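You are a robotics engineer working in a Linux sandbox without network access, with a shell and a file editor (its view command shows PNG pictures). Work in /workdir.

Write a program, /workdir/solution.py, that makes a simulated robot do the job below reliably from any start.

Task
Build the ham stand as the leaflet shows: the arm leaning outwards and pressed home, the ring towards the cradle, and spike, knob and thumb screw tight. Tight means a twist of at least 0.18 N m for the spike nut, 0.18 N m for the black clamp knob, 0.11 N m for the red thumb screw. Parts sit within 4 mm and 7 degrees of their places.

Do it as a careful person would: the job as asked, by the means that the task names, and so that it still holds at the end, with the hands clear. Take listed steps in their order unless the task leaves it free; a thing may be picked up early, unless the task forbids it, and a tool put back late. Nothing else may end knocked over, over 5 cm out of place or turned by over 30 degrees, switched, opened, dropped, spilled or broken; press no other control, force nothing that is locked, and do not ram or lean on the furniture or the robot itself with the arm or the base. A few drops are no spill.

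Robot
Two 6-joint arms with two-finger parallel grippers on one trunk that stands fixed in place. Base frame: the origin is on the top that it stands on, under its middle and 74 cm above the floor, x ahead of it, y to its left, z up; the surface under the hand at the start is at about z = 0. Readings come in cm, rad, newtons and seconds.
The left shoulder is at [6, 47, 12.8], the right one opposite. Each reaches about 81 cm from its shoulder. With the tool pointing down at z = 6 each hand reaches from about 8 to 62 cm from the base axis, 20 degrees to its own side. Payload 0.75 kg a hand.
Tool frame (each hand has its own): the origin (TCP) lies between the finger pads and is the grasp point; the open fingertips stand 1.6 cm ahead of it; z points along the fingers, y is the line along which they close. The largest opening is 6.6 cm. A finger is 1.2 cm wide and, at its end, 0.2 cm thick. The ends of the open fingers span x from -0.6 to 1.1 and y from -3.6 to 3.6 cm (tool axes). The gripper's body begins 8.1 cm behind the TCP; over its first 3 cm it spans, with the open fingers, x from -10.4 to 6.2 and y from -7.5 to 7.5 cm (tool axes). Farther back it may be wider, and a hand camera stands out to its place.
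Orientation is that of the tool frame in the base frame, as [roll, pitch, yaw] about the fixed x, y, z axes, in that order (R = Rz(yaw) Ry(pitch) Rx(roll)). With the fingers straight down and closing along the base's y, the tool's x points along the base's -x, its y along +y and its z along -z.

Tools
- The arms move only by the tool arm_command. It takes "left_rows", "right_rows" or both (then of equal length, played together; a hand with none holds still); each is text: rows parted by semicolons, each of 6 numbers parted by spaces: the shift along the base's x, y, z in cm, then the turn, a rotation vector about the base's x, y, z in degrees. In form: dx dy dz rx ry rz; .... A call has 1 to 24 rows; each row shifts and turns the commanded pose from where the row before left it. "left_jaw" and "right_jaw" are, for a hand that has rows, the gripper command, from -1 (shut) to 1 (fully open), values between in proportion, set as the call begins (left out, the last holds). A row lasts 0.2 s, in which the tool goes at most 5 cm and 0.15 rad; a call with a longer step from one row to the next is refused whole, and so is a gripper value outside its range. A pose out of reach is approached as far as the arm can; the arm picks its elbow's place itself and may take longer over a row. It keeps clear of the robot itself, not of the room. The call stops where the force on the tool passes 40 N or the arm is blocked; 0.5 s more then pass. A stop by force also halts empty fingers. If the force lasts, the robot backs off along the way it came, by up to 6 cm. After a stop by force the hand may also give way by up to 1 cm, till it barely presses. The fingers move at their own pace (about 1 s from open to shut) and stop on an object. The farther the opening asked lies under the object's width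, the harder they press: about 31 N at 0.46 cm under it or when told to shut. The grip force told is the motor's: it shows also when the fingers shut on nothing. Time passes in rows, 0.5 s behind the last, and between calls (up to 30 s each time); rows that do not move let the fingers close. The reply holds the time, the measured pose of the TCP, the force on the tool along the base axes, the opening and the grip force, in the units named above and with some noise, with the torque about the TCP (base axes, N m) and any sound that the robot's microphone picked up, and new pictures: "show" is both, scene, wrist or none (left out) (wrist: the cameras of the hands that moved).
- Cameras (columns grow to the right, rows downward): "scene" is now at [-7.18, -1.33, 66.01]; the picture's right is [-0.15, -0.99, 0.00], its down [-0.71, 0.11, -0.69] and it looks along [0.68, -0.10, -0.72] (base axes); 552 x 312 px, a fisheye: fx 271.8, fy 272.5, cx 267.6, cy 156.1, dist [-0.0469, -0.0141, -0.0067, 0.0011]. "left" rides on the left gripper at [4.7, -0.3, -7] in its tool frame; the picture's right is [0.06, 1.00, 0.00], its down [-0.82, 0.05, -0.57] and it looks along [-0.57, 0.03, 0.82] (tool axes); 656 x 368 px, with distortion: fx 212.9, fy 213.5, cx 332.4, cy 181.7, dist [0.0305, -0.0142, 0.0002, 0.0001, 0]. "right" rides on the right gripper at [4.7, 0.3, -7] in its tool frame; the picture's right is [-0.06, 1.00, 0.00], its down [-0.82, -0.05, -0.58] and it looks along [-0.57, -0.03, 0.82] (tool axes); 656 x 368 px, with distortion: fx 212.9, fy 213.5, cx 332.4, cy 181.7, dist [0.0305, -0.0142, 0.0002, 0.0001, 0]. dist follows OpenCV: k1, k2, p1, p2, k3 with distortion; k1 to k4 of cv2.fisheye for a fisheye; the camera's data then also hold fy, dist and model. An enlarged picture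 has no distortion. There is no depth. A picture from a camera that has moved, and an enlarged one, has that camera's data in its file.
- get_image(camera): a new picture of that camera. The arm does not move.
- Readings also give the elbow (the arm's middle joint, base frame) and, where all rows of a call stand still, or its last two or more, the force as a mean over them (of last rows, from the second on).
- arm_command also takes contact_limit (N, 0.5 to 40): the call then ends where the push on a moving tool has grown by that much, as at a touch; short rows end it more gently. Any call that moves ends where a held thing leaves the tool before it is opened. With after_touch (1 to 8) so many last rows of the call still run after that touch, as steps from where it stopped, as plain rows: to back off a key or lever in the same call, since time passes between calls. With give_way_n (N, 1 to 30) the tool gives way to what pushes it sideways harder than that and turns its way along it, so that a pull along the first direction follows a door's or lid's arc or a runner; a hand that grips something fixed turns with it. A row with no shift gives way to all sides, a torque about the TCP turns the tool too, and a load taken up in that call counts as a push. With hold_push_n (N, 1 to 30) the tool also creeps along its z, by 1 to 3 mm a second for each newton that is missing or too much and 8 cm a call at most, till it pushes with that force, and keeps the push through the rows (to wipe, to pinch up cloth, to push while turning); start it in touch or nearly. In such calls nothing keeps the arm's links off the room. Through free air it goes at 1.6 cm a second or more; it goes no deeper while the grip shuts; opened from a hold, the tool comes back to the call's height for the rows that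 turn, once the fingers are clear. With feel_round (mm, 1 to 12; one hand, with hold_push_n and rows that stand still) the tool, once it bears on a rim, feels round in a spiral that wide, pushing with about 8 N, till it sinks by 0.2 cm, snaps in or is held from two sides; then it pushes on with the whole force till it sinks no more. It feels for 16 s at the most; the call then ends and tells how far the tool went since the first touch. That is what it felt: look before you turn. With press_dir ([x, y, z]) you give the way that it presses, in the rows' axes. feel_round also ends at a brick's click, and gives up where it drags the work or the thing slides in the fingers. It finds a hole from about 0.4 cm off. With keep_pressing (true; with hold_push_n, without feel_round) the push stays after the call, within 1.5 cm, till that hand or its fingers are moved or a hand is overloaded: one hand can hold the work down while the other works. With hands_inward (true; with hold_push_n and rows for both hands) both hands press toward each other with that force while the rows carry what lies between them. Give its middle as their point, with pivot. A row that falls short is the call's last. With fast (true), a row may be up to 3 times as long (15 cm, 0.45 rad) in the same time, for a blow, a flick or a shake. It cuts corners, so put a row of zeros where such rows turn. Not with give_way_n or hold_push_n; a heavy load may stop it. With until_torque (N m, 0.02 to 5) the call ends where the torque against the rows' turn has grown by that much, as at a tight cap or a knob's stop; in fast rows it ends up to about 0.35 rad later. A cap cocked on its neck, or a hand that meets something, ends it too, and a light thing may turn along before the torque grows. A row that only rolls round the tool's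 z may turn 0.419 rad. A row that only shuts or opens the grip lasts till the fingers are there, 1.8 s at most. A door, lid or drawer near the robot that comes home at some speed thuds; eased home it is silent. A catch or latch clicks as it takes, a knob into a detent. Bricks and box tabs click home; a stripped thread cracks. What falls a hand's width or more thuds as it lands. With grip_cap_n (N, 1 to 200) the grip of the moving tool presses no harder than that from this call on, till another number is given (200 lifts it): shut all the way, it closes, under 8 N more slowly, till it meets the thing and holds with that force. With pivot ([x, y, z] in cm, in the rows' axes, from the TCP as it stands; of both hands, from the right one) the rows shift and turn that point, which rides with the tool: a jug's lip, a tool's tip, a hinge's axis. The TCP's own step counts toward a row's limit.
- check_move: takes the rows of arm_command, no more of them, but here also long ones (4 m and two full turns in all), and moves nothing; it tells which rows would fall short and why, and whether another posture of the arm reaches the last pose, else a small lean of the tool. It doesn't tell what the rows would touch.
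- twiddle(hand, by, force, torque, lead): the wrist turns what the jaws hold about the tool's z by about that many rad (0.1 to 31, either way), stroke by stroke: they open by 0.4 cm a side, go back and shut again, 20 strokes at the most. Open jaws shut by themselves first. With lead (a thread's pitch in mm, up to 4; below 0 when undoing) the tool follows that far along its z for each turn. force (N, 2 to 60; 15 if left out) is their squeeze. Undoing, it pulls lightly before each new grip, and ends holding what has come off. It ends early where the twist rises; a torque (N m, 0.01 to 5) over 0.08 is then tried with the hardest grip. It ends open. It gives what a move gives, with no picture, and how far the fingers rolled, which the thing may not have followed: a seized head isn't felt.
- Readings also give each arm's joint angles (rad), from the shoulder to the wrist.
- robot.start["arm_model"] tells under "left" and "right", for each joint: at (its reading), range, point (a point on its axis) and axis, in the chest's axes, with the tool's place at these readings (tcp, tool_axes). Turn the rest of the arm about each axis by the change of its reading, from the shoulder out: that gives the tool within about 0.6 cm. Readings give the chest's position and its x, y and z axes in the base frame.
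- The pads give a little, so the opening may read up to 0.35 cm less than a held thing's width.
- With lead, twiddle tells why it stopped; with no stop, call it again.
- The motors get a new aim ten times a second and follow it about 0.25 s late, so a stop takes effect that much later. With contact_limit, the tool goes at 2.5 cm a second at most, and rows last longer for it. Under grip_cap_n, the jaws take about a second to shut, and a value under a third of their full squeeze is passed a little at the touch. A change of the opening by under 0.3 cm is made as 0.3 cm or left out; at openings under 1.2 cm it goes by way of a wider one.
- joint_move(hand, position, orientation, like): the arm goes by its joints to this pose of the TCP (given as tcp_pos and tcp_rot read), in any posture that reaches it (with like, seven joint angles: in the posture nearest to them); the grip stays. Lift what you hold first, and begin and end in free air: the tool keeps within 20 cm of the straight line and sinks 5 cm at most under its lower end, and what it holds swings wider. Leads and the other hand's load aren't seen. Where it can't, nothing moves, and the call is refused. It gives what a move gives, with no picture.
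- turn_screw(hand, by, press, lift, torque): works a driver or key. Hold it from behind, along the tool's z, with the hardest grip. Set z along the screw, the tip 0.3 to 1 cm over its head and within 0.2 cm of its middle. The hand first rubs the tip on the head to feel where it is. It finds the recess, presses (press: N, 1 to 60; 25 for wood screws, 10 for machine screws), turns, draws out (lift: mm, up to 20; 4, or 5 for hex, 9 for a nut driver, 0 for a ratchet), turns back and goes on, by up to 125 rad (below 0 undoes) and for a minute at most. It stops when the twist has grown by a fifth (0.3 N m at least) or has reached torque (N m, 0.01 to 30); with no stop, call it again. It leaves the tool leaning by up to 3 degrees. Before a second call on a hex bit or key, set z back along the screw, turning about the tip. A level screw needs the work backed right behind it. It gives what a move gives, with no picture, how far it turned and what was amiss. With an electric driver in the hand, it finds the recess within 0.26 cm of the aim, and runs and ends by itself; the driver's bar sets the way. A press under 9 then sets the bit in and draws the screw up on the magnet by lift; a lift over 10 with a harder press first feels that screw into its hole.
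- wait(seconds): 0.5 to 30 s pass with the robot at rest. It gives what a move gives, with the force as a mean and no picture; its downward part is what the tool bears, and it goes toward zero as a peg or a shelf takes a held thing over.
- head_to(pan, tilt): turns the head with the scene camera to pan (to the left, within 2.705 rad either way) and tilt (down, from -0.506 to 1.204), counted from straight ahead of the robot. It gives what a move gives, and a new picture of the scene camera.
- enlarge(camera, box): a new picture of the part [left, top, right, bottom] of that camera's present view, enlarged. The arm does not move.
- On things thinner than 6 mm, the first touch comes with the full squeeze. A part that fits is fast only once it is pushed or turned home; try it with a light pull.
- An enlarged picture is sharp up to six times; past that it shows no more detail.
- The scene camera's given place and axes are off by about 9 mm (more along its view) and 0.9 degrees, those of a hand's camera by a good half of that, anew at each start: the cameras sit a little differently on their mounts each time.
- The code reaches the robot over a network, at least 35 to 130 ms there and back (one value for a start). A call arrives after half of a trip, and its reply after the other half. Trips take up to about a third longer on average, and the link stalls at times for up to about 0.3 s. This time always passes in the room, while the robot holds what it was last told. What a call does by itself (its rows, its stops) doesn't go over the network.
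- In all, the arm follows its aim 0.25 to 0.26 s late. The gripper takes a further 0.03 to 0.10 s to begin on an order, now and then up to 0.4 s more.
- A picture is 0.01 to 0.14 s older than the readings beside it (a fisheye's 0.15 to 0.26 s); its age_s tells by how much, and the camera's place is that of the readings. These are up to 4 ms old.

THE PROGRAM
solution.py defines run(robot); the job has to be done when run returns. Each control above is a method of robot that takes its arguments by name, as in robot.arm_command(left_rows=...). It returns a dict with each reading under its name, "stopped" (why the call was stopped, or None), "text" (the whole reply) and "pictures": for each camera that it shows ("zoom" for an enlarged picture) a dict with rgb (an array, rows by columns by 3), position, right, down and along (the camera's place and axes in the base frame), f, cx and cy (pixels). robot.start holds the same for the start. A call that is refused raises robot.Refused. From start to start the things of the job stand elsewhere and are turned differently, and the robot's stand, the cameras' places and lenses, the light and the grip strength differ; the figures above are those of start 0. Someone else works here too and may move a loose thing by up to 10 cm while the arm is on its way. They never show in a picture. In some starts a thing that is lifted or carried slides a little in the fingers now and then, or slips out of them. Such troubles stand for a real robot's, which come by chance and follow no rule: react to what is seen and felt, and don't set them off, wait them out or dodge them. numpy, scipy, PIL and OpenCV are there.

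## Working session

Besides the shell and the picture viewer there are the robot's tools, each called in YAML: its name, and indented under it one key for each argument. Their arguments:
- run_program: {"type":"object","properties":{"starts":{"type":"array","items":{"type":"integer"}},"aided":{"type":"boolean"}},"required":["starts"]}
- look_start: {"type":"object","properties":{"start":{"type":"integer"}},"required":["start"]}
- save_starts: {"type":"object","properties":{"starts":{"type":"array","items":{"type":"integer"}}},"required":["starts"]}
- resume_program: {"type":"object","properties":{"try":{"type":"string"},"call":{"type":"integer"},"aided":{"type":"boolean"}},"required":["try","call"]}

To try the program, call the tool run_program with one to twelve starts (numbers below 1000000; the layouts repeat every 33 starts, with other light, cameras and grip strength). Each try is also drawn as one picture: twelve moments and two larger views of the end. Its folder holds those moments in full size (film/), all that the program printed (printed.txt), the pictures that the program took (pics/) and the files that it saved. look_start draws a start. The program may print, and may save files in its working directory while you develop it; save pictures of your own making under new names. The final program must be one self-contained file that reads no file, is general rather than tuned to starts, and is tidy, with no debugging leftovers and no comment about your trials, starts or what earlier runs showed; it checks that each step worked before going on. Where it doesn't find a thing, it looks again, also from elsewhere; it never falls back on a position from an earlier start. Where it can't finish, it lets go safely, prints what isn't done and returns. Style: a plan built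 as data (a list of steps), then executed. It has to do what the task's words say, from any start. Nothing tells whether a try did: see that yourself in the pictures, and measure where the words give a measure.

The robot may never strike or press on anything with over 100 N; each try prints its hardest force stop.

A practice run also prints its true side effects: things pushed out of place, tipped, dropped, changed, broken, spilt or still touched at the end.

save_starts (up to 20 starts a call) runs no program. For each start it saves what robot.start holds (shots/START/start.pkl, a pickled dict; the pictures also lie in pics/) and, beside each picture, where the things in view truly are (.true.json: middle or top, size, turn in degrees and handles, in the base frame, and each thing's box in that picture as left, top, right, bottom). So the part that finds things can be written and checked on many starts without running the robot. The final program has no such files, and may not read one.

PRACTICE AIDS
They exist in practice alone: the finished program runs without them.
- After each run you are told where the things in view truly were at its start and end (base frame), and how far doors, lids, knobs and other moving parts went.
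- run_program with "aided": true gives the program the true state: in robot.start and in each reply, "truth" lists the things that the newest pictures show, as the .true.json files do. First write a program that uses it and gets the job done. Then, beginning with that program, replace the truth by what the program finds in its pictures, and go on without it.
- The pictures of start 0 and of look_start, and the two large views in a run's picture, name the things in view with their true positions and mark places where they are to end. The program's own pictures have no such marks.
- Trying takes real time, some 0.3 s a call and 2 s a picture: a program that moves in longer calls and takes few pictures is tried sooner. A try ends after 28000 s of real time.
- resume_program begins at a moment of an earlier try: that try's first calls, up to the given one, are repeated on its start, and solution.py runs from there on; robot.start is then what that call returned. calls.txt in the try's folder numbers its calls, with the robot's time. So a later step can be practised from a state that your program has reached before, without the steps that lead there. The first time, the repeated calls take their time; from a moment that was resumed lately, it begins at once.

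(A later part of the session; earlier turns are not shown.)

```bash
cd /workdir && cat src/45_kinematics.py src/50_parts.py
```

```text
# ---------------------------------------------------------------- kinematics
# Joints: pan, shoulder, elbow, forearm roll, wrist bend, tool roll. At zero the arm points straight up.

SIDES = {'left': 1, 'right': -1}
JOINT_AXES = (Z, Y, Y, Z, Y, Z)
UPPER_ARM, FOREARM, WRIST = 30.585, 30.0, 20.0
LINKS = (0.0, 0.0, UPPER_ARM, FOREARM, 0.0, WRIST)
LOWEST = np.array([-2.2, -1.45, 0.33, -1.9, 0.3, -2.95])
HIGHEST = np.array([2.2, 1.36, 2.8, 1.9, 2.13, 2.95])
LENS = shift(4.7, 0, -7)


def shoulder(side):
    return np.array([6.0, 47.0 * SIDES[side], 12.8])


def spins(axis, angles):
    """Poses turned about one axis by each of the angles."""
    angles = np.asarray(angles, float)[..., None, None]
    skew = np.pad(np.cross(np.eye(3), axis), (0, 1))
    return np.eye(4) + np.sin(angles) * skew + (1 - np.cos(angles)) * (skew @ skew)


def frames(side, joints):
    """The frame behind each joint; the last is the tool's. Joints may be stacked."""
    result = [pose(shoulder(side))]
    for index, (link, axis) in enumerate(zip(LINKS, JOINT_AXES)):
        result.append(result[-1] @ shift(z=link) @ spins(axis, joints[..., index]))
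    return result[1:]


def joints_for(side, tools):
    """The joints that give a tool pose, elbow up. Poses may be stacked."""
    wrist = tools[..., :3, 3] - WRIST * tools[..., :3, 2] - shoulder(side)
    pan = np.arctan2(wrist[..., 1], wrist[..., 0])
    cosine = (np.sum(wrist ** 2, axis=-1) - UPPER_ARM ** 2 - FOREARM ** 2) / (2 * UPPER_ARM * FOREARM)
    elbow = np.arccos(np.clip(cosine, -1, 1))
    lift = (np.arctan2(np.hypot(wrist[..., 0], wrist[..., 1]), wrist[..., 2])
            - np.arctan2(FOREARM * np.sin(elbow), UPPER_ARM + FOREARM * np.cos(elbow)))
    rest = spins(Y, -lift - elbow) @ spins(Z, -pan) @ tools
    return np.stack([pan, lift, elbow, np.arctan2(rest[..., 1, 2], rest[..., 0, 2]),
                     np.arccos(np.clip(rest[..., 2, 2], -1, 1)),
                     np.arctan2(rest[..., 2, 1], -rest[..., 2, 0])], axis=-1)


def leeway(joints):
    """How far the joints are from the nearest end of their range; below zero they are beyond it."""
    return np.minimum(joints - LOWEST, HIGHEST - joints).min(axis=-1)


def arm_chain(side, joints):
    """The chain from the table to the true tool, with the errors of foot, joints and wrist."""
    chain = [pose(shoulder(side)), side + ' foot']
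    for index, (link, axis) in enumerate(zip(LINKS, JOINT_AXES)):
        chain += [side + ' play'] * (index == 5)
        chain += [shift(z=link) @ spins(axis, joints[..., index]), f'{side} {index}']
    return chain


# The hand in its tool frame. A finger's sections: z, far x, near x, inner y, outer y (from the pad).
WIDEST, TIP, PAD_X = 6.6, 1.6, 0.2
FINGER = ((-8.1, -2.6, 1.4, 0.9, 4.2), (-4.0, -2.25, 2.3, 0.55, 3.3), (TIP, -0.55, 0.9, 0.0, 0.2))
PALM = loft([oblong(9, 8, -24), oblong(16.8, 15, -15, -2.0), oblong(16.8, 15, -11, -2.0), oblong(10.6, 15, -8.1, 0.9)])
CAMERA = loft([oblong(3.0, 4.4, -8.1, 4.9), oblong(1.6, 4.4, -6.8, 5.0)])
FINGER_LINES = np.array([
    [(0.83, 0.0, 1.57), (-0.18, 0.0, 1.57)], [(0.83, 0.0, 1.57), (0.83, 0.18, 1.57)],
    [(-0.18, 0.0, 1.57), (-2.5, 0.647, -4.83)], [(0.83, 0.0, 1.57), (1.708, 0.57, -3.23)],
    [(0.83, 0.176, 1.57), (1.486, 1.961, -2.03)], [(2.243, 1.1, -4.13), (2.307, 2.0, -4.13)]])


def finger_edges(opening):
    lines = FINGER_LINES + Y * opening / 2
    return wire(np.r_[lines, lines * [1, -1, 1]])


def finger(sign):
    return loft([oblong(near - far, outer - inner, z, (near + far) / 2, sign * (outer + inner) / 2)
                 for z, far, near, inner, outer in FINGER])


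FINGERS = {sign: finger(sign) for sign in (1, -1)}
FINGER_CLOUDS = {sign: shape.cloud(0.7) for sign, shape in FINGERS.items()}
PALM_CLOUD = (PALM + CAMERA).cloud(1.8)


def hand_cloud(opening):
    return np.vstack([PALM_CLOUD] + [cloud + Y * sign * opening / 2 for sign, cloud in FINGER_CLOUDS.items()])


def hand_corners(opening):
    return np.unique(np.vstack([PALM.points, CAMERA.points]
                               + [shape.points + Y * sign * opening / 2 for sign, shape in FINGERS.items()]), axis=0)


# ---------------------------------------------------------------- the kit

@dataclass
class Grasp:
    tool: np.ndarray    # in the part's frame
    width: float
    cost: float
    square: bool        # the tool's z lies on the part's axis

    @property
    def opening(self):
        return min(WIDEST, self.width + 1.5)


def pinches(point, across, width, tilts, bites, cost=0.0, down=-Z):
    """Grasps that close along across on a point, which lies a bite behind the fingertips.

    They come along down, turned about the closing line by each tilt (in degrees)."""
    across, result = unit(np.array(across, float)), []
    for sign, tilt, bite in product((1, -1), tilts, bites):
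        along = rot(across * tilt * DEG) @ down
        axes = np.c_[np.cross(sign * across, along), sign * across, along]
        square = bool(along @ Z < -0.999 and np.hypot(*point[:2]) < 0.01)
        tool = pose(point + axes @ [0 if square else -PAD_X, 0, bite - TIP], axes)
        result.append(Grasp(tool, width, cost + 2 * (max(bites) - bite), square))
    return result


@dataclass
class Kind:
    shape: Shape
    boxes: list
    colour: str
    rests: tuple = (Z,)     # the part's directions that may point up when it lies on the table, likeliest first
    turns: int = 1          # in how many turns about its z it looks the same
    grasps: list = field(default_factory=list)

    def __post_init__(self):
        self.cloud = self.shape.cloud(max(0.7, self.shape.radius / 14))
        self.grasps = [grasp for grasp in self.grasps if distances(self.boxes, apply(grasp.tool, PALM_CLOUD)).min() > 1.5]
        self.round = self.turns > 4
        self.spins = spins(Z, np.arange(self.turns) * 2 * np.pi / self.turns)

    def rest(self, up, position=(0, 0), yaw=0.0):
        """Its pose on the table, with its middle over the position."""
        axes = rot(Z * yaw) @ (rot(X * np.pi) if up @ Z < -0.999 else swing(up, Z))
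        middle = axes @ self.shape.centre
        return pose(np.r_[position - middle[:2], -(self.shape.points @ axes[2]).min()], axes)

    def settled(self, place):
        """Its pose on the table that is nearest to the given one."""
        place, up = min(product(place @ self.spins, self.rests), key=lambda pair: -(pair[0][2, :3] @ pair[1]).round(6))
        level = swing(place[:3, :3] @ up, Z) @ place[:3, :3] @ self.rest(up)[:3, :3].T
        return self.rest(up, apply(place, self.shape.centre)[:2], heading(level[:, 0]))

    def yaws(self, up, step):
        """The turns on the table that differ from each other."""
        return np.arange(0, 2 * np.pi / (self.turns if abs(up[2]) > 0.9 else 1) - 1e-6, step)


def leaning(degrees):
    """The direction that points up when a part has rolled this far about its x."""
    return rot(-X * degrees * DEG) @ Z


def stud(neck, bottom, shoulder, top):
    return (loft([oblong(neck, neck, bottom), oblong(neck, neck, shoulder - 0.12),
                  oblong(neck - 0.17, neck - 0.17, shoulder)])
            + lathe([(0.395, shoulder), (0.395, top - 0.29), (0.235, top)], 20))


def bored(radius, height, bore, chamfer):
    return lathe([(radius, 0), (radius, height), (bore + chamfer, height), (bore, height - chamfer), (bore, 0)],
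                 closed=True)


def plate(length, width, thickness, hole, x=0.0):
    return loft([oblong(length, width, 0, x), oblong(length, width, thickness, x),
                 oblong(hole, hole, thickness), oblong(hole, hole, 0)], closed=True)


def arm_side(y, inset):
    """The wooden arm's bowed outline at this y, drawn in by the rounding of its edges."""
    share = np.linspace(0, 1, 11)
    bow, z = 4 * share * (1 - share), inset + share * (ARM_TOP - 2 * inset)
    back, front = -2.1 + 2.78 * share - 0.137 * bow, 2.08 + 2.2 * share - 0.905 * bow
    return np.r_[np.c_[back + inset, np.full(11, y), z], np.c_[front - inset, np.full(11, y), z][::-1]]


def wing_head(length, width, z, corner=0.14):
    return [(i * (length / 2 - a), j * (width / 2 - b), z)
            for i, j, order in ((1, 1, 1), (-1, 1, -1), (-1, -1, 1), (1, -1, -1))
            for a, b in [(0, corner), (corner, 0)][::order]]


STUD_X, SOCKET_X, PLATE_TOP, SHANK_TOP, STUD_TOP, SOCKET_TOP = -11.0, 13.5, 2.3, 5.46, 6.55, 4.55
ARM_X, ARM_EDGE, ARM_TOP, NECK_TOP, ARM_STUD_TOP, TENON = 2.48, 1.8, 12.2, 12.82, 14.88, 2.25
LEAD = 0.125 / (2 * np.pi)      # how far a thread advances for each rad
BOSS_X, BOSS_TOP, SCREW_SHAFT, HOLDER_TOP = -5.5, 8.58, 1.87, 2.4
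DISH_RADIUS, DISH_TOP, DISH_FLOOR, SPACER_TOP, CRADLE_TOP, RING_TOP, WASHER_TOP = 5.45, 1.9, 0.4, 2.0, 0.8, 0.78, 0.87
WING = shift(0, 2.818, 0.783) @ turn(X * 0.841) @ shift(y=2.33)
WINGS = (WING, turn(Z * np.pi) @ WING)
BAND = shift(BOSS_X, 0, 4.1) @ turn(Y * np.pi / 2)
AROUND, SIDEWAYS, NEAR_TOP = range(-180, 180, 5), range(-140, 141, 5), range(-35, 36, 5)
BOARD = shift(-9.6) @ turn(Y * 30 * DEG)

KINDS = {
    'leaflet': Kind(
        block(0.3, 42, 0.2, 30.5).moved(BOARD), [box(2, 43, 0, 31, 0.7, BOARD), box(8, 43, 0, 20, 6)], 'any'),
    'base': Kind(
        block(38, 15, 0.5, PLATE_TOP) + block(1, 1, 0, 0.5) + stud(1.0, PLATE_TOP, SHANK_TOP, STUD_TOP).moved(shift(STUD_X))
        + loft([oblong(4.26, 3.66, PLATE_TOP), oblong(4.26, 3.66, SOCKET_TOP), oblong(3.48, 2.88, SOCKET_TOP),
                oblong(3.08, 2.48, SOCKET_TOP - 0.5), oblong(3.08, 2.48, PLATE_TOP)], closed=True).moved(shift(SOCKET_X)),
        [box(38, 15, 0, PLATE_TOP), drum(0.6, 0, STUD_TOP, STUD_X), box(4.3, 3.7, 0, SOCKET_TOP, SOCKET_X)], 'grey',
        grasps=[grasp for x, z, across, width in ((STUD_X, 4.6, X, 1.0), (STUD_X, 4.6, Y, 1.0), (SOCKET_X, 4.1, X, 4.26),
                                                  (SOCKET_X, 4.1, Y, 3.66))
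                for grasp in pinches((x, 0, z), across, width, range(-45, 46, 5), (1.0,))]),
    'holder': Kind(
        block(12, 7, 0, HOLDER_TOP) + loop(oblong(3.11, 2.51, HOLDER_TOP, -2.5)) + loop(oblong(0.92, 0.92, HOLDER_TOP, 4.2)),
        [box(12, 7, 0, HOLDER_TOP)], 'grey'),
    'dish': Kind(
        lathe([(DISH_RADIUS, 0), (DISH_RADIUS, DISH_TOP), (5.14, DISH_TOP), (5.14, 0.8), (5.04, 0.6), (4.84, 0.47),
               (4.54, DISH_FLOOR), (0.775, DISH_FLOOR), (0.775, 0)], 48, True),
        [drum(DISH_RADIUS, 0, DISH_FLOOR)]
        + [box(0.45, 2.8, 0, DISH_TOP, 5.22, turn(Z * angle * DEG)) for angle in range(0, 360, 30)], 'grey', (Z, -Z), 24,
        pinches((5.3, 0, 1.5), X, 0.3, NEAR_TOP, (0.7, 0.45))),
    'spacer': Kind(
        bored(2.1, SPACER_TOP, 0.785, 0.09), [drum(2.1, 0, SPACER_TOP)], 'black', (Z, Y), 24,
        pinches((0, 0, 1.2), X, 4.2, SIDEWAYS, (0.8, 0.5))),
    'cradle': Kind(
        sum((block(5, 4.66, -0.41, 0).moved(wing) for wing in WINGS), plate(5, 5.63, CRADLE_TOP, 1.074)),
        [box(5, 5.7, 0, CRADLE_TOP)] + [box(5, 4.7, -0.41, 0, frame=wing) for wing in WINGS], 'grey', (Z, X, -Z), 2,
        pinches((0, 0, 0.5), X, 5.0, NEAR_TOP, (0.35, 0.15))),
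    'nut': Kind(
        lathe([(0.54, 0), (1.3, 0), (1.3, 1.5), (0.91, 1.5), (0.12, 4.04), (0.001, 4.04), (0.001, 1), (0.41, 1),
               (0.41, 0.13)], 24, True),
        [drum(1.3, 0, 1.5), drum(0.6, 0, 4.0)], 'grey', (Y, Z), 24,
        pinches((0, 0, 0.9), X, 2.5, SIDEWAYS, (0.65, 0.4))),
    'arm': Kind(
        loft([oblong(2.6, 2.0, -TENON), oblong(3.0, 2.4, 0.2 - TENON), oblong(3.0, 2.4, 0)])
        + loft([arm_side(y, inset) for y, inset in ((-1.7, 0.25), (-1.61, 0.09), (-1.45, 0), (1.45, 0), (1.61, 0.09),
                                                    (1.7, 0.25))])
        + stud(1.19, ARM_TOP, NECK_TOP, ARM_STUD_TOP).moved(shift(ARM_X)),
        [box(3, 2.4, -TENON, 0), box(4.3, 3.4, 0, 4, 0.05), box(3.6, 3.4, 4, 8.2, 0.6), box(4.5, 3.4, 8.2, ARM_TOP, 2.05),
         drum(0.6, ARM_TOP, ARM_STUD_TOP, ARM_X)], 'gold', (Y, -Y, unit(X - 0.2 * Z)), 1,
        pinches((0.83, 0, 6.8), (1, 0, -0.225), 3.0, SIDEWAYS, (1.2,), down=unit(-Z - 0.225 * X))
        + pinches((2.2, 0, 11.0), Y, 3.4, NEAR_TOP, (1.0,))),
    'ring': Kind(
        plate(8.7, 3.21, RING_TOP, 1.265, -2.55)
        + lathe([(3.5, -0.905), (3.5, 0.905), (3.1, 0.905), (3.1, -0.905)], closed=True).moved(BAND)
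        + lathe([(0.945, 7.4), (0.945, BOSS_TOP), (0.595, BOSS_TOP), (0.447, BOSS_TOP - 0.15), (0.447, 7.4)], 24,
                True).moved(shift(BOSS_X)),
        [box(8.7, 3.2, 0, RING_TOP, -2.55), drum(3.5, -0.91, 0.91, frame=BAND), drum(0.95, 7, BOSS_TOP, BOSS_X)],
        'grey', (Z, X), 1,
        pinches((BOSS_X, 0, 7.8), X, 1.85, NEAR_TOP, (1.2,), 6.0)
        + [grasp for grasp in pinches((-1.7, 0, 0.4), Y, 3.2, range(-30, 1, 5), (0.3,)) if grasp.tool[0, 0] > 0]),
    'washer': Kind(
        bored(1.35, WASHER_TOP, 0.465, 0.085), [drum(1.35, 0, WASHER_TOP)], 'gold', (Z, Y), 24,
        pinches((0, 0, 0.5), X, 2.7, SIDEWAYS, (0.35, 0.15))),
    'knob': Kind(
        lathe([(1.31, 0), (1.56, 0.82), (1.7, 1.3), (1.7, 2.18), (1.58, 2.41), (1.13, 2.77)]),
        [drum(1.7, 0, 2.75)], 'black', (Z, Y, -Z), 24,
        pinches((0, 0, 1.75), X, 3.4, AROUND, (0.8,))),
    'screw': Kind(
        loft([wing_head(3.26, 0.85, 2.55), wing_head(3.4, 0.99, 2.69), wing_head(3.4, 0.99, 3.92),
              wing_head(3.26, 0.85, 4.06)])
        + lathe([(0.853, SCREW_SHAFT), (0.853, 2.55)], 24) + lathe([(0.23, 0), (0.39, 0.23), (0.39, SCREW_SHAFT)], 16),
        [box(3.4, 1.0, 2.5, 4.0), drum(0.85, SCREW_SHAFT, 2.6), drum(0.4, 0, 2)], 'red', (leaning(103), -Z), 2,
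        pinches((0, 0, 3.3), X, 3.4, AROUND, (0.55, 0.3, 0.1))),
}


@dataclass
class Seat:
    """Where a part goes on its carrier. It meets the carrier at the first of its gates, and narrows at the others."""
    carrier: str
    place: np.ndarray
    gates: tuple
    torque: float = 0.0


def on_stud(z, gates=(STUD_TOP, SHANK_TOP), torque=0.0):
    return Seat('base', shift(STUD_X, 0, z), tuple(gate - z for gate in gates), torque)


def on_arm(z, gates=(ARM_STUD_TOP,), torque=0.0):
    return Seat('arm', shift(ARM_X, 0, z), tuple(gate - z for gate in gates), torque)


SEATS = {
    'dish': on_stud(PLATE_TOP),
    'spacer': on_stud(PLATE_TOP + DISH_FLOOR),
    'cradle': on_stud(PLATE_TOP + DISH_FLOOR + SPACER_TOP),
    'nut': on_stud(PLATE_TOP + DISH_FLOOR + SPACER_TOP + CRADLE_TOP, (STUD_TOP,), 0.18),
    'arm': Seat('base', shift(SOCKET_X, 0, SOCKET_TOP), (TENON,)),
    'ring': on_arm(ARM_TOP, (ARM_STUD_TOP, NECK_TOP)),
    'washer': on_arm(ARM_TOP + RING_TOP),
    'knob': on_arm(ARM_TOP + RING_TOP + WASHER_TOP, torque=0.18),
    'screw': Seat('ring', shift(BOSS_X, 0, BOSS_TOP - SCREW_SHAFT), (SCREW_SHAFT,), 0.11),
}
HOLDER_SEATS = {
    'screw': [Seat('holder', shift(4.2, 0, HOLDER_TOP - SCREW_SHAFT) @ turn(Z * yaw * DEG), (SCREW_SHAFT,))
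              for yaw in range(0, 180, 15)],
    'arm': [Seat('holder', shift(-2.5, 0, HOLDER_TOP) @ turn(Z * yaw), (TENON,)) for yaw in (0, np.pi)],
}
PRESSES = pinches((1.75, 0, ARM_TOP), Y, 0.3, range(-40, 41, 5), (0,))      # the fingertips astride the arm's stud
```

```bash
cd /workdir && cat src/55_world.py src/60_hand.py src/65_eyes.py
```

```text
# ---------------------------------------------------------------- the world

class Trouble(Exception):
    """A step has not gone as it should."""


class Lost(Trouble):
    """A thing is not where it was believed to be."""

    def __init__(self, name):
        super().__init__(f'the {name} is not where it should be')
        self.name = name


def rod(a, b, radius):
    return drum(radius, -radius / 2, np.linalg.norm(b - a) + radius / 2, frame=pose(a, swing(Z, b - a)))


ROBOT_BOXES = ([drum(5.5, 0, 6.5), drum(4, 0, 11), rod(10 * Z, np.array([-9, 0, 62]), 2.8)]
               + [drum(radius, 0, top, frame=pose(shoulder(side) * [1, 1, 0]))
                  for side in SIDES for radius, top in ((10.3, 3.5), (7.5, 16))])
ROBOT_SHAPES = ([lathe([(5.5, 0), (5.5, 6), (3.6, 11)], 12),
                 lathe([(2.8, 0), (2.8, 40)], 8).moved(pose(10 * Z, swing(Z, np.array([-9, 0, 52]))))]
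                + [(lathe([(10.5, 0), (10.5, 3.5), (7.5, 8), (7.5, 16)], 12) + block(14, 11, 0, 9, -10))
                   .moved(pose(shoulder(side) * [1, 1, 0])) for side in SIDES])
TABLE = box(400, 400, -10, 0)
PLAY = spread(0.07, 0.2 * DEG)


class World:
    """Where the hands and the things are believed to be, and how much room there is between them."""

    def __init__(self):
        self.belief = Belief()
        self.joints, self.openings = {}, {}
        self.carrier = {}           # for each thing: the hand or thing that it rides on, or None for the table
        self.seats = {}             # for each thing that sits on another: the seat
        self.last_seen = {}         # for each thing that has been lost: where it was
        self.table, self.walls = None, []
        self.belief.put('scene', np.eye(4), spread((0.9, 0.9, 1.5), 0.9 * DEG))
        for side in SIDES:
            self.belief.put(side + ' foot', np.eye(4), spread(0.5, 0.5 * DEG))
            self.belief.put(side + ' play', np.eye(4), PLAY)
            self.belief.put(side + ' lens', np.eye(4), spread(0.7, 0.6 * DEG))
            for index, (axis, error) in enumerate(zip(JOINT_AXES, (0.8, 0.5, 0.5, 2.0, 2.0, 2.0))):
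                self.belief.put(f'{side} {index}', np.eye(4), spread(0.04, (0.1 + error * axis) * DEG))

    def chain(self, name):
        if name is None:
            return []
        if name in SIDES:
            return arm_chain(name, self.joints[name])
        return self.chain(self.carrier[name]) + [name]

    def place(self, name):
        return self.belief.locate(self.chain(name))

    def held_by(self, side):
        return next((name for name, carrier in self.carrier.items() if carrier == side), None)

    def lay(self, name, place, sideways, yaw, tilt=0.3 * DEG):
        """Notes that a thing lies on the table."""
        self.carrier[name] = None
        self.belief.put(name, place, spread((sideways, sideways, 0.03 + tilt), (tilt, tilt, yaw), inv(place)))

    def stand_at(self, table):
        """Notes the table's top. Walls run along its far edge and a little way off its right one."""
        frame, half, _ = self.table = table
        self.walls = [box(10, 400, -10, 200, half[0] + 5, frame), box(10, 400, -10, 200, half[1] + 21, frame @ turn(-Z * np.pi / 2))]

    def inland(self, points):
        """How far points are from the table's edge."""
        frame, half, _ = self.table
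        return (half[:2] - np.abs(apply(inv(frame), points)[:, :2])).min(axis=1)

    def middle(self, name):
        return apply(self.place(name), KINDS[name].shape.centre)

    def forget(self, name):
        """Drops a thing that is not where it was believed to be."""
        if name in self.carrier:
            self.last_seen[name] = self.middle(name)
            del self.carrier[name]
            self.seats.pop(name, None)

    def root(self, name):
        """The thing on the table, or the hand, that a thing rides on in the end."""
        return name if name in SIDES or self.carrier[name] is None else self.root(self.carrier[name])

    def take(self, name, side, planned):
        """Notes that a hand has shut on a thing, which centres and squares it between the fingers."""
        twist = gap(inv(self.place(side)) @ self.place(name) @ inv(planned), np.eye(4)) * [1, 0, 1, 0, 1, 0]
        self.seats.pop(name, None)
        self.carrier[name] = side
        self.belief.put(name, nudge(np.eye(4), twist) @ planned, 0.0)
        self.belief.loosen(name, self.slip(name, (0.15, 0.08, 0.15), (3, 4, 3)))

    def slip(self, name, shifts=(0.1, 0.02, 0.1), degrees=(0.7, 2, 0.7)):
        """The covariance of a held thing's moves between the fingertips."""
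        in_hand = self.belief.poses[name]
        lever = np.block([[np.eye(3), np.cross(np.eye(3), in_hand[:3, 3] - Z).T], [np.zeros((3, 3)), np.eye(3)]])
        lever = np.kron(np.eye(2), in_hand[:3, :3].T) @ lever
        return lever @ spread(shifts, np.array(degrees) * DEG) @ lever.T

    def mishap(self, name):
        """The covariance of what a slip, a knock or a jam may have done to a thing."""
        if self.carrier[name] in SIDES:
            return self.slip(name, (0.5, 0.05, 0.5), (4, 12, 4))
        if name in self.seats:
            return spread((0.15, 0.15, 0.8), np.array([6, 6, 12]) * DEG)
        return spread((0.8, 0.8, 0.03), np.array([1, 1, 40 / (1 + KINDS[name].shape.radius / 2)]) * DEG, inv(self.place(name)))

    def seat(self, name, seat, spin=np.eye(4), doubt=spread(0.06, 1.5 * DEG)):
        self.carrier[name], self.seats[name] = seat.carrier, seat
        self.belief.put(name, seat.place @ spin, doubt)

    def seat_place(self, seat):
        return self.place(seat.carrier) @ seat.place

    def off_seat(self, name):
        """The twist by which a part is off its seat, in the seat's frame."""
        return gap(inv(self.seats[name].place) @ self.belief.poses[name], np.eye(4))

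    def may_sag(self):
        """Until the knob holds it down, the ring's weight tips it over the arm's edge, and it lifts the washer."""
        tipping = np.r_[ARM_EDGE * Z, -Y] * 12 * DEG
        self.seat('ring', SEATS['ring'], shift(-ARM_EDGE) @ turn(-Y * 16 * DEG) @ shift(ARM_EDGE),
                  spread(0.1, 1.5 * DEG) + np.outer(tipping, tipping))
        if 'washer' in self.seats:
            self.seat('washer', SEATS['washer'], shift(z=0.5), spread((0.06, 0.06, 0.6), 8 * DEG))

    def arm_boxes(self, side):
        links = frames(side, self.joints[side])
        tool, points = links[5], [link[:3, 3] for link in links]
        return [rod(points[1], points[2], 5.0), rod(points[2], points[3], 3.5), rod(points[3], apply(tool, -11 * Z), 4.5),
                box(16.8, 15, -15, -8, -2, tool), box(4.8, self.openings[side] + 7, -8, TIP, frame=tool)]

    def boxes(self, name):
        if name not in self.carrier:
            return []
        place = self.place(name)
        return [(place @ frame, half, radius) for frame, half, radius in KINDS[name].boxes]

    def obstacles(self, side=None, ignore=()):
        """All that the arm of this side has to keep clear of; without a side, all but the arms."""
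        things = [name for name, carrier in self.carrier.items() if name not in ignore and (not side or carrier != side)]
        return (ROBOT_BOXES + self.walls + [part for name in things for part in self.boxes(name)]
                + [part for other in SIDES if side not in (None, other) for part in self.arm_boxes(other)])

    def shapes(self, without):
        """All that can hide a thing from a camera."""
        result = [KINDS[name].shape.moved(self.place(name)) for name in self.carrier if name != without]
        for side in SIDES:
            tool, points = self.place(side), [link[:3, 3] for link in frames(side, self.joints[side])]
            result += [shape.moved(tool @ shift(y=sign * self.openings[side] / 2)) for sign, shape in FINGERS.items()]
            result.append(PALM.moved(tool @ shift(z=-1)))
            for a, b in zip([points[0] * [1, 1, 0]] + points[1:3], points[1:4]):
                result.append(lathe([(4, 0), (4, np.linalg.norm(b - a))], 6).moved(pose(a, swing(Z, b - a))))
        return result


class Space:
    """The free room of one arm, with a given opening and load, among obstacles that stand still."""

    def __init__(self, side, boxes, opening, load=np.zeros((0, 3))):
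        self.side, self.boxes = side, boxes
        self.points = np.r_[hand_cloud(opening), load]
        self.margins = np.r_[np.full(len(PALM_CLOUD), 0.5), np.full(len(self.points) - len(PALM_CLOUD), 0.1)]
        self.margins[len(self.points) - len(load):] = -0.1

    def room(self, joints):
        """How far the arm is from coming too near anything (3 cm at most)."""
        links = frames(self.side, joints)
        upper, elbow, wrist = (links[index][:3, 3] for index in (1, 2, 3))
        bones = np.r_[np.linspace(upper, elbow, 11)[6:], np.linspace(elbow, wrist, 11)]
        points = apply(links[5], self.points)
        middle = apply(links[5], -8 * Z)
        gaps = distances(self.boxes, np.r_[[middle], bones])
        near = gaps[:, 0] <= max(np.linalg.norm(points - middle, axis=1).max() + 3.5, gaps[:, 0].min())
        hand = distances([part for part, chosen in zip(self.boxes, near) if chosen], points)
        return min(3.0, gaps[:, 1:].min() - 5.0, (hand - self.margins).min())

    def passable(self, corners, margin):
        """Whether the arm keeps the margin along straight joint moves; near its ends less will do."""
        path = subdivide(self.side, corners, 1.5, 0.1)
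        moves = np.r_[0, np.cumsum(np.abs(np.diff(path, axis=0)) @ [40, 40, 40, 20, 20, 8])]
        wanted = np.minimum(margin, np.minimum(min(self.room(path[0]), margin) + 0.1 * moves,
                                               min(self.room(path[-1]), margin) + 0.1 * (moves[-1] - moves))) - 0.15
        order = np.argsort(np.arange(len(path)) % 5, kind='stable')
        return all(self.room(path[index]) >= wanted[index] for index in order)

    def raised(self, joints, height):
        """The joints with the hand's lowest point at this height, drawn in as far as the reach demands."""
        tool = frames(self.side, joints)[5]
        rise = max(0.0, height - apply(tool, self.points)[:, 2].min())
        inwards = unit((shoulder(self.side) - apply(tool, -WRIST * Z)) * [1, 1, 0])
        for pull in (0, 2, 4, 7, 11, 16, 22, -4, -8):
            candidate = joints_for(self.side, pose(rise * Z + pull * inwards) @ tool)
            if leeway(candidate) > min(0.0, leeway(joints)) and abs(candidate[5] - joints[5]) < 2:
                return candidate
        return joints

    def route(self, start, goal, margin=1.5):
        """The corners of a free way from start to goal, as low as it can be."""
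        ways = [[]] + [[self.raised(start, height), self.raised(goal, height)] for height in (4, 7, 10, 14, 19, 25, 31)]
        random = np.random.default_rng(0)
        for _ in range(120):
            first, last = ways[random.integers(1, 8)]
            between = (first + last) / 2 + random.normal(0, [0.25, 0.35, 0.35, 0.2, 0.2, 0.5])
            ways.append([first, np.clip(between, LOWEST, HIGHEST), last])
        for share, choice in ((1.0, ways[:40]), (0.5, ways)):
            for way in choice:
                if self.passable([start, *way, goal], share * margin):
                    return [*way, goal]
        raise Trouble(f'the {self.side} hand has no free way')


def subdivide(side, corners, step, angle):
    """Joints along straight joint moves, so close that the tool goes a step or turns an angle at most."""
    path = [corners[0]]
    for start, end in zip(corners, corners[1:]):
        tools = frames(side, np.linspace(start, end, 13))[5]
        shifts = np.linalg.norm(np.diff(tools[:, :3, 3], axis=0), axis=1)
        turns = np.linalg.norm(np.diff(tools[:, :3, :3], axis=0), axis=(1, 2)) / np.sqrt(2)
        count = int(12 * max(shifts.max() / step, turns.max() / angle) + 0.999)
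        path.extend(np.linspace(start, end, count + 1)[1:])


# ---------------------------------------------------------------- moving a hand

LEVERS = np.array([40, 40, 35, 20, 20, 5])      # about how far each joint is from what it moves


def dead_band(side, joints):
    """How far friction lets each joint trail its aim. At the shoulder that grows with the reach."""
    reach = np.linalg.norm((frames(side, joints)[5] @ [0, 0, -12, 1])[..., :2] - shoulder(side)[:2], axis=-1)
    return ([1.7, 0, 8.3, 4.0, 4.0, 2.0] + np.multiply.outer(0.285 * reach, np.eye(6)[1])) / 1000


class Hand:
    """Moves one arm. Joint values are as the robot reads them; tool poses are the true ones."""

    def __init__(self, robot, world, side, pair):
        self.robot, self.world, self.side, self.pair = robot, world, side, pair
        self.read(robot.start)
        self.aim = self.joints      # what the motors are told
        self.goal = self.joints     # where that is meant to bring them

    def read(self, reply):
        self.reply = reply
        self.told = pose(reply[self.side + '_tcp_pos'],
                         Rotation.from_euler('xyz', reply[self.side + '_tcp_rot']).as_matrix())
        joints = joints_for(self.side, self.told)
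        way = np.abs(joints - self.world.joints.get(self.side, joints)) @ LEVERS
        self.world.belief.fade(self.side + ' play', np.exp(-way / 150), PLAY)
        self.world.joints[self.side] = self.joints = joints
        self.world.openings[self.side] = self.opening = reply[self.side + '_opening']

    @property
    def tool(self):
        return self.world.place(self.side)

    def twist(self):
        """The torque with which the hand turns a thing clockwise."""
        return -self.told[:3, 2] @ self.reply[self.side + '_ft_torque']

    def joints_to(self, tools):
        """The readings at which the true tool has these poses."""
        ideal = joints = joints_for(self.side, tools)
        for _ in range(4):
            reached = joints_for(self.side, self.world.belief.locate(arm_chain(self.side, joints)))
            joints = joints + wrap(ideal - reached)
            joints[..., 2] = np.maximum(joints[..., 2], 0.12)
        return joints

    def send(self, rows, opening=None, **options):
        """One call with these twists as its rows. Returns why the robot stopped, if it did."""
        if opening is not None:
            options[self.side + '_jaw'] = float(np.clip(2 * opening / WIDEST - 1, -1, 1))
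        options[self.side + '_rows'] = '; '.join(
            ' '.join(f'{value:.4f}' for value in row / np.repeat([1, DEG], 3)) for row in rows)
        reply = self.robot.arm_command(**options)
        for hand in self.pair.values():
            hand.read(reply)
            if reply['stopped'] or hand is self and 'hold_push_n' in options:
                hand.aim = hand.goal = hand.joints
        held = self.world.held_by(self.side)
        if held and 'left the tool' in (reply['stopped'] or ''):
            self.world.forget(held)
            raise Lost(held)
        return reply['stopped']

    def command(self, aims, **options):
        """Moves the motors' aim through these joint values."""
        aims = subdivide(self.side, [self.aim, *aims], 4.6, 0.145)
        for first in range(0, len(aims) - 1, 24):
            tools = frames(self.side, aims[first:first + 25])[5]
            if self.send([gap(b, a) for a, b in zip(tools, tools[1:])], **options):
                return self.reply['stopped']
        self.aim = aims[-1]
        return None

    def drive(self, path, **options):
        """Goes along joint values with each joint's aim one dead band ahead of it."""
        rates = np.diff(path, axis=0, prepend=[self.goal])
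        self.before, self.heading = self.joints, np.clip(rates * LEVERS / 0.01, -1, 1)
        self.goal = path[-1]
        return self.command(path + dead_band(self.side, path) * self.heading, **options)

    def tally(self):
        """After a free move: works out from the readings where the aim has got to."""
        way, band = np.sign(self.heading[-1]), dead_band(self.side, self.joints)
        self.aim = np.where((self.joints - self.before) * way > 0.001, self.joints + band * way,
                            np.clip(self.aim, self.joints - band, self.joints + band))
        self.goal = self.joints

    def follow(self, corners, step=3.0, **options):
        """Goes through free air, in stretches after each of which the drift is taken out."""
        path = subdivide(self.side, [self.goal, *corners], step, 0.11)[1:]
        for stretch in np.split(path, [cut for cut in range(len(path) - 3, 1, -16)][::-1]):
            stopped = self.drive(stretch, **options) if len(stretch) else None
            if stopped:
                raise Trouble(f'the {self.side} hand was stopped: {stopped}')
            self.tally()

    def line(self, tool, step):
        """The joints along a straight line to a tool pose."""
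        start = self.world.belief.locate(arm_chain(self.side, self.goal))
        twist = gap(tool, start)
        count = int(max(np.linalg.norm(twist[:3]) / step, np.linalg.norm(twist[3:]) / 0.1)) + 1
        path = self.joints_to(np.array([nudge(start, twist * share) for share in np.linspace(0, 1, count + 1)[1:]]))
        if np.abs(np.diff(path, axis=0, prepend=[self.goal])).max() > 0.7:
            raise Trouble(f'the {self.side} hand cannot follow a straight line here')
        return path

    def slide(self, tool, **options):
        self.follow(self.line(tool, 1.5), **options)

    def push(self, tool, step=0.5, **options):
        """Aims at a tool pose that it may be kept from reaching."""
        return self.drive(self.line(tool, step), **options)

    def settle(self, tool, point=None, within=0.08, tries=5):
        """Corrects until a point that rides with the tool is where it would be at this tool pose."""
        point = tool[:3, 3] if point is None else point
        for _ in range(tries):
            miss = apply(self.tool @ inv(tool), point) - point
            if np.all(np.abs(miss) < within) and np.linalg.norm(gap(tool, self.tool)[3:]) < 1.0 * DEG:
                break
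            self.slide(tool)

    def jaw(self, opening, **options):
        """Opens or shuts the fingers. A stop by force halts them, so they are told again."""
        for _ in range(3):
            if not self.send([np.zeros(6)], opening, **options):
                return

    def space(self, ignore=(), opening=None):
        held = self.world.held_by(self.side)
        load = apply(self.world.belief.poses[held], KINDS[held].cloud) if held else np.zeros((0, 3))
        return Space(self.side, [TABLE] + self.world.obstacles(self.side, ignore), opening or self.opening, load)

    def travel(self, tool, opening=None, margin=1.5):
        """Goes to a tool pose by a free way."""
        start, goal = joints_for(self.side, self.tool), joints_for(self.side, tool)
        corners = self.space(opening=max(self.opening, opening or 0)).route(start, goal, margin)
        self.follow(self.joints_to(frames(self.side, np.array(corners))[5]), opening=opening)


# ---------------------------------------------------------------- looking

class Eyes:
    """Takes pictures and works what they show into the world."""

    def __init__(self, robot, world, hands):
        self.robot, self.world, self.hands = robot, world, hands
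        self.wide = {camera: self.view(camera, picture) for camera, picture in robot.start['pictures'].items()}

    def view(self, camera, picture):
        view = View(picture)
        view.source = camera
        if camera == 'scene':
            middle = self.wide['scene'].told if 'scene' in getattr(self, 'wide', {}) else view.told
            view.mount = [middle, 'scene', inv(middle) @ view.told]
        else:
            view.mount = [LENS, camera + ' lens', inv(self.hands[camera].told @ LENS) @ view.told]
        return self.aimed(view)

    def chain(self, view):
        return self.world.chain(None if view.source == 'scene' else view.source) + view.mount

    def aimed(self, view):
        view.camera = self.world.belief.locate(self.chain(view))
        return view

    def turn_head(self, pan, tilt):
        picture = self.robot.head_to(pan=pan, tilt=tilt)['pictures']['scene']
        del self.wide['scene']
        self.wide['scene'] = self.view('scene', picture)

    def shoot(self, camera, points=None, border=1.0):
        """A picture: the whole view, or the part round these points enlarged."""
        wide = self.aimed(self.wide[camera])
        if points is not None:
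            pixels = wide.project(points)
            spare = border * wide.focal[0] / np.linalg.norm(points - wide.eye, axis=1)[:, None]
            corner = np.array([wide.width, wide.height])
            low = np.clip((pixels - spare).min(axis=0), 0, corner - 60)
            high = np.clip((pixels + spare).max(axis=0), low + 60, corner)
            if np.all(high - low < 0.9 * corner) or camera == 'scene':
                reply = self.robot.enlarge(camera=camera, box=[int(value) for value in (*low, *high)])
                return self.view(camera, reply['pictures']['zoom'])
        return self.view(camera, self.robot.get_image(camera=camera)['pictures'][camera])

    def match(self, view, shape, chain, blockers, doubt=np.zeros((6, 6))):
        """The best fit of a shape near where its chain puts it, and what the filter needs to take it in."""
        self.aimed(view)
        prior, slopes, covariance = self.world.belief.relative(chain, self.chain(view))
        middle, axes = apply(prior, shape.centre), np.kron(np.eye(2), prior[:3, :3])
        distance = np.linalg.norm(middle - view.eye)
        sight = pose(rotation=swing(Z, middle - view.eye))
        covariance = covariance + axes @ doubt @ axes.T + spread(
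            (0.012, 0.012, distance * (0.003 + 0.02 / shape.radius)), 0.03 / shape.radius, sight)
        across = np.linalg.eigvalsh(sight[:3, :2].T @ covariance[:3, :3] @ sight[:3, :2])[-1] ** 0.5
        twist = np.linalg.eigvalsh(covariance[3:, 3:])[-1] ** 0.5
        blur = np.hypot(across, twist * shape.radius / 2) / distance * view.focal[0]
        if len(view.outline(shape, prior, blockers, count=120)[0]) < 12:
            return None
        starts = [(prior, 2.5)] + [(prior, min(8, 1.5 * blur))] * int(blur > 2.5)
        if blur > 4:
            random = np.random.default_rng(0)
            guesses = [prior] + [nudge(prior, random.multivariate_normal(np.zeros(6), covariance))
                                 for _ in range(int(min(24, blur)))]
            starts += [(start, 6) for start in seek(shape, guesses, view, 3 * across, blockers)]
        results = []
        for start, reach in starts:
            place, after, support = fit(shape, prior, covariance, [view], start, blockers, reach)
            change = gap(place, prior)
            surprise = np.sqrt(change @ np.linalg.solve(covariance, change))
            results.append(Match(support - 0.004 * surprise ** 2, support, surprise, (slopes, covariance, change, after)))
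        return max(results, key=lambda result: result.score)

    def observe(self, view, name, wary=False):
        """Corrects the belief by a thing's outline; if wary, it also tries whether the thing has been moved.

        Returns how it found the thing: 'there', 'moved', 'gone' or 'hidden'."""
        world = self.world
        question = (view, KINDS[name].shape, world.chain(name), world.shapes(without=name))
        found, verdict = self.match(*question), 'there'
        if found is None:
            return 'hidden'
        if wary:
            other = self.match(*question, world.mishap(name))
            if other.sound and (other.score > found.score + 0.06 or not found.sound):
                world.belief.loosen(name, world.mishap(name))
                found, verdict = other, 'moved'
        if not found.sound:
            return 'gone'
        world.belief.absorb(*found.update)
        return verdict

    def anchor(self, view, sighting):
        """Ties a thing that has just been found to the camera that saw it."""
        shape, chain = KINDS[sighting.name].shape, self.world.chain(sighting.name)
        prior, slopes, covariance = self.world.belief.relative(chain, self.chain(self.aimed(view)))
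        place, after, _ = fit(shape, prior, covariance, [view], blockers=self.world.shapes(sighting.name), reach=4)
        self.world.belief.absorb(slopes, covariance, gap(place, prior), after)

    def observe_fingers(self, view):
        found = self.match(view, finger_edges(self.world.openings[view.source]), self.world.chain(view.source), ())
        if found is not None and found.support > 0.55:
            self.world.belief.absorb(*found.update)


@dataclass
class Match:
    score: float
    support: float
    surprise: float
    update: tuple

    @property
    def sound(self):
        return self.support > 0.45 and self.surprise < 6
```

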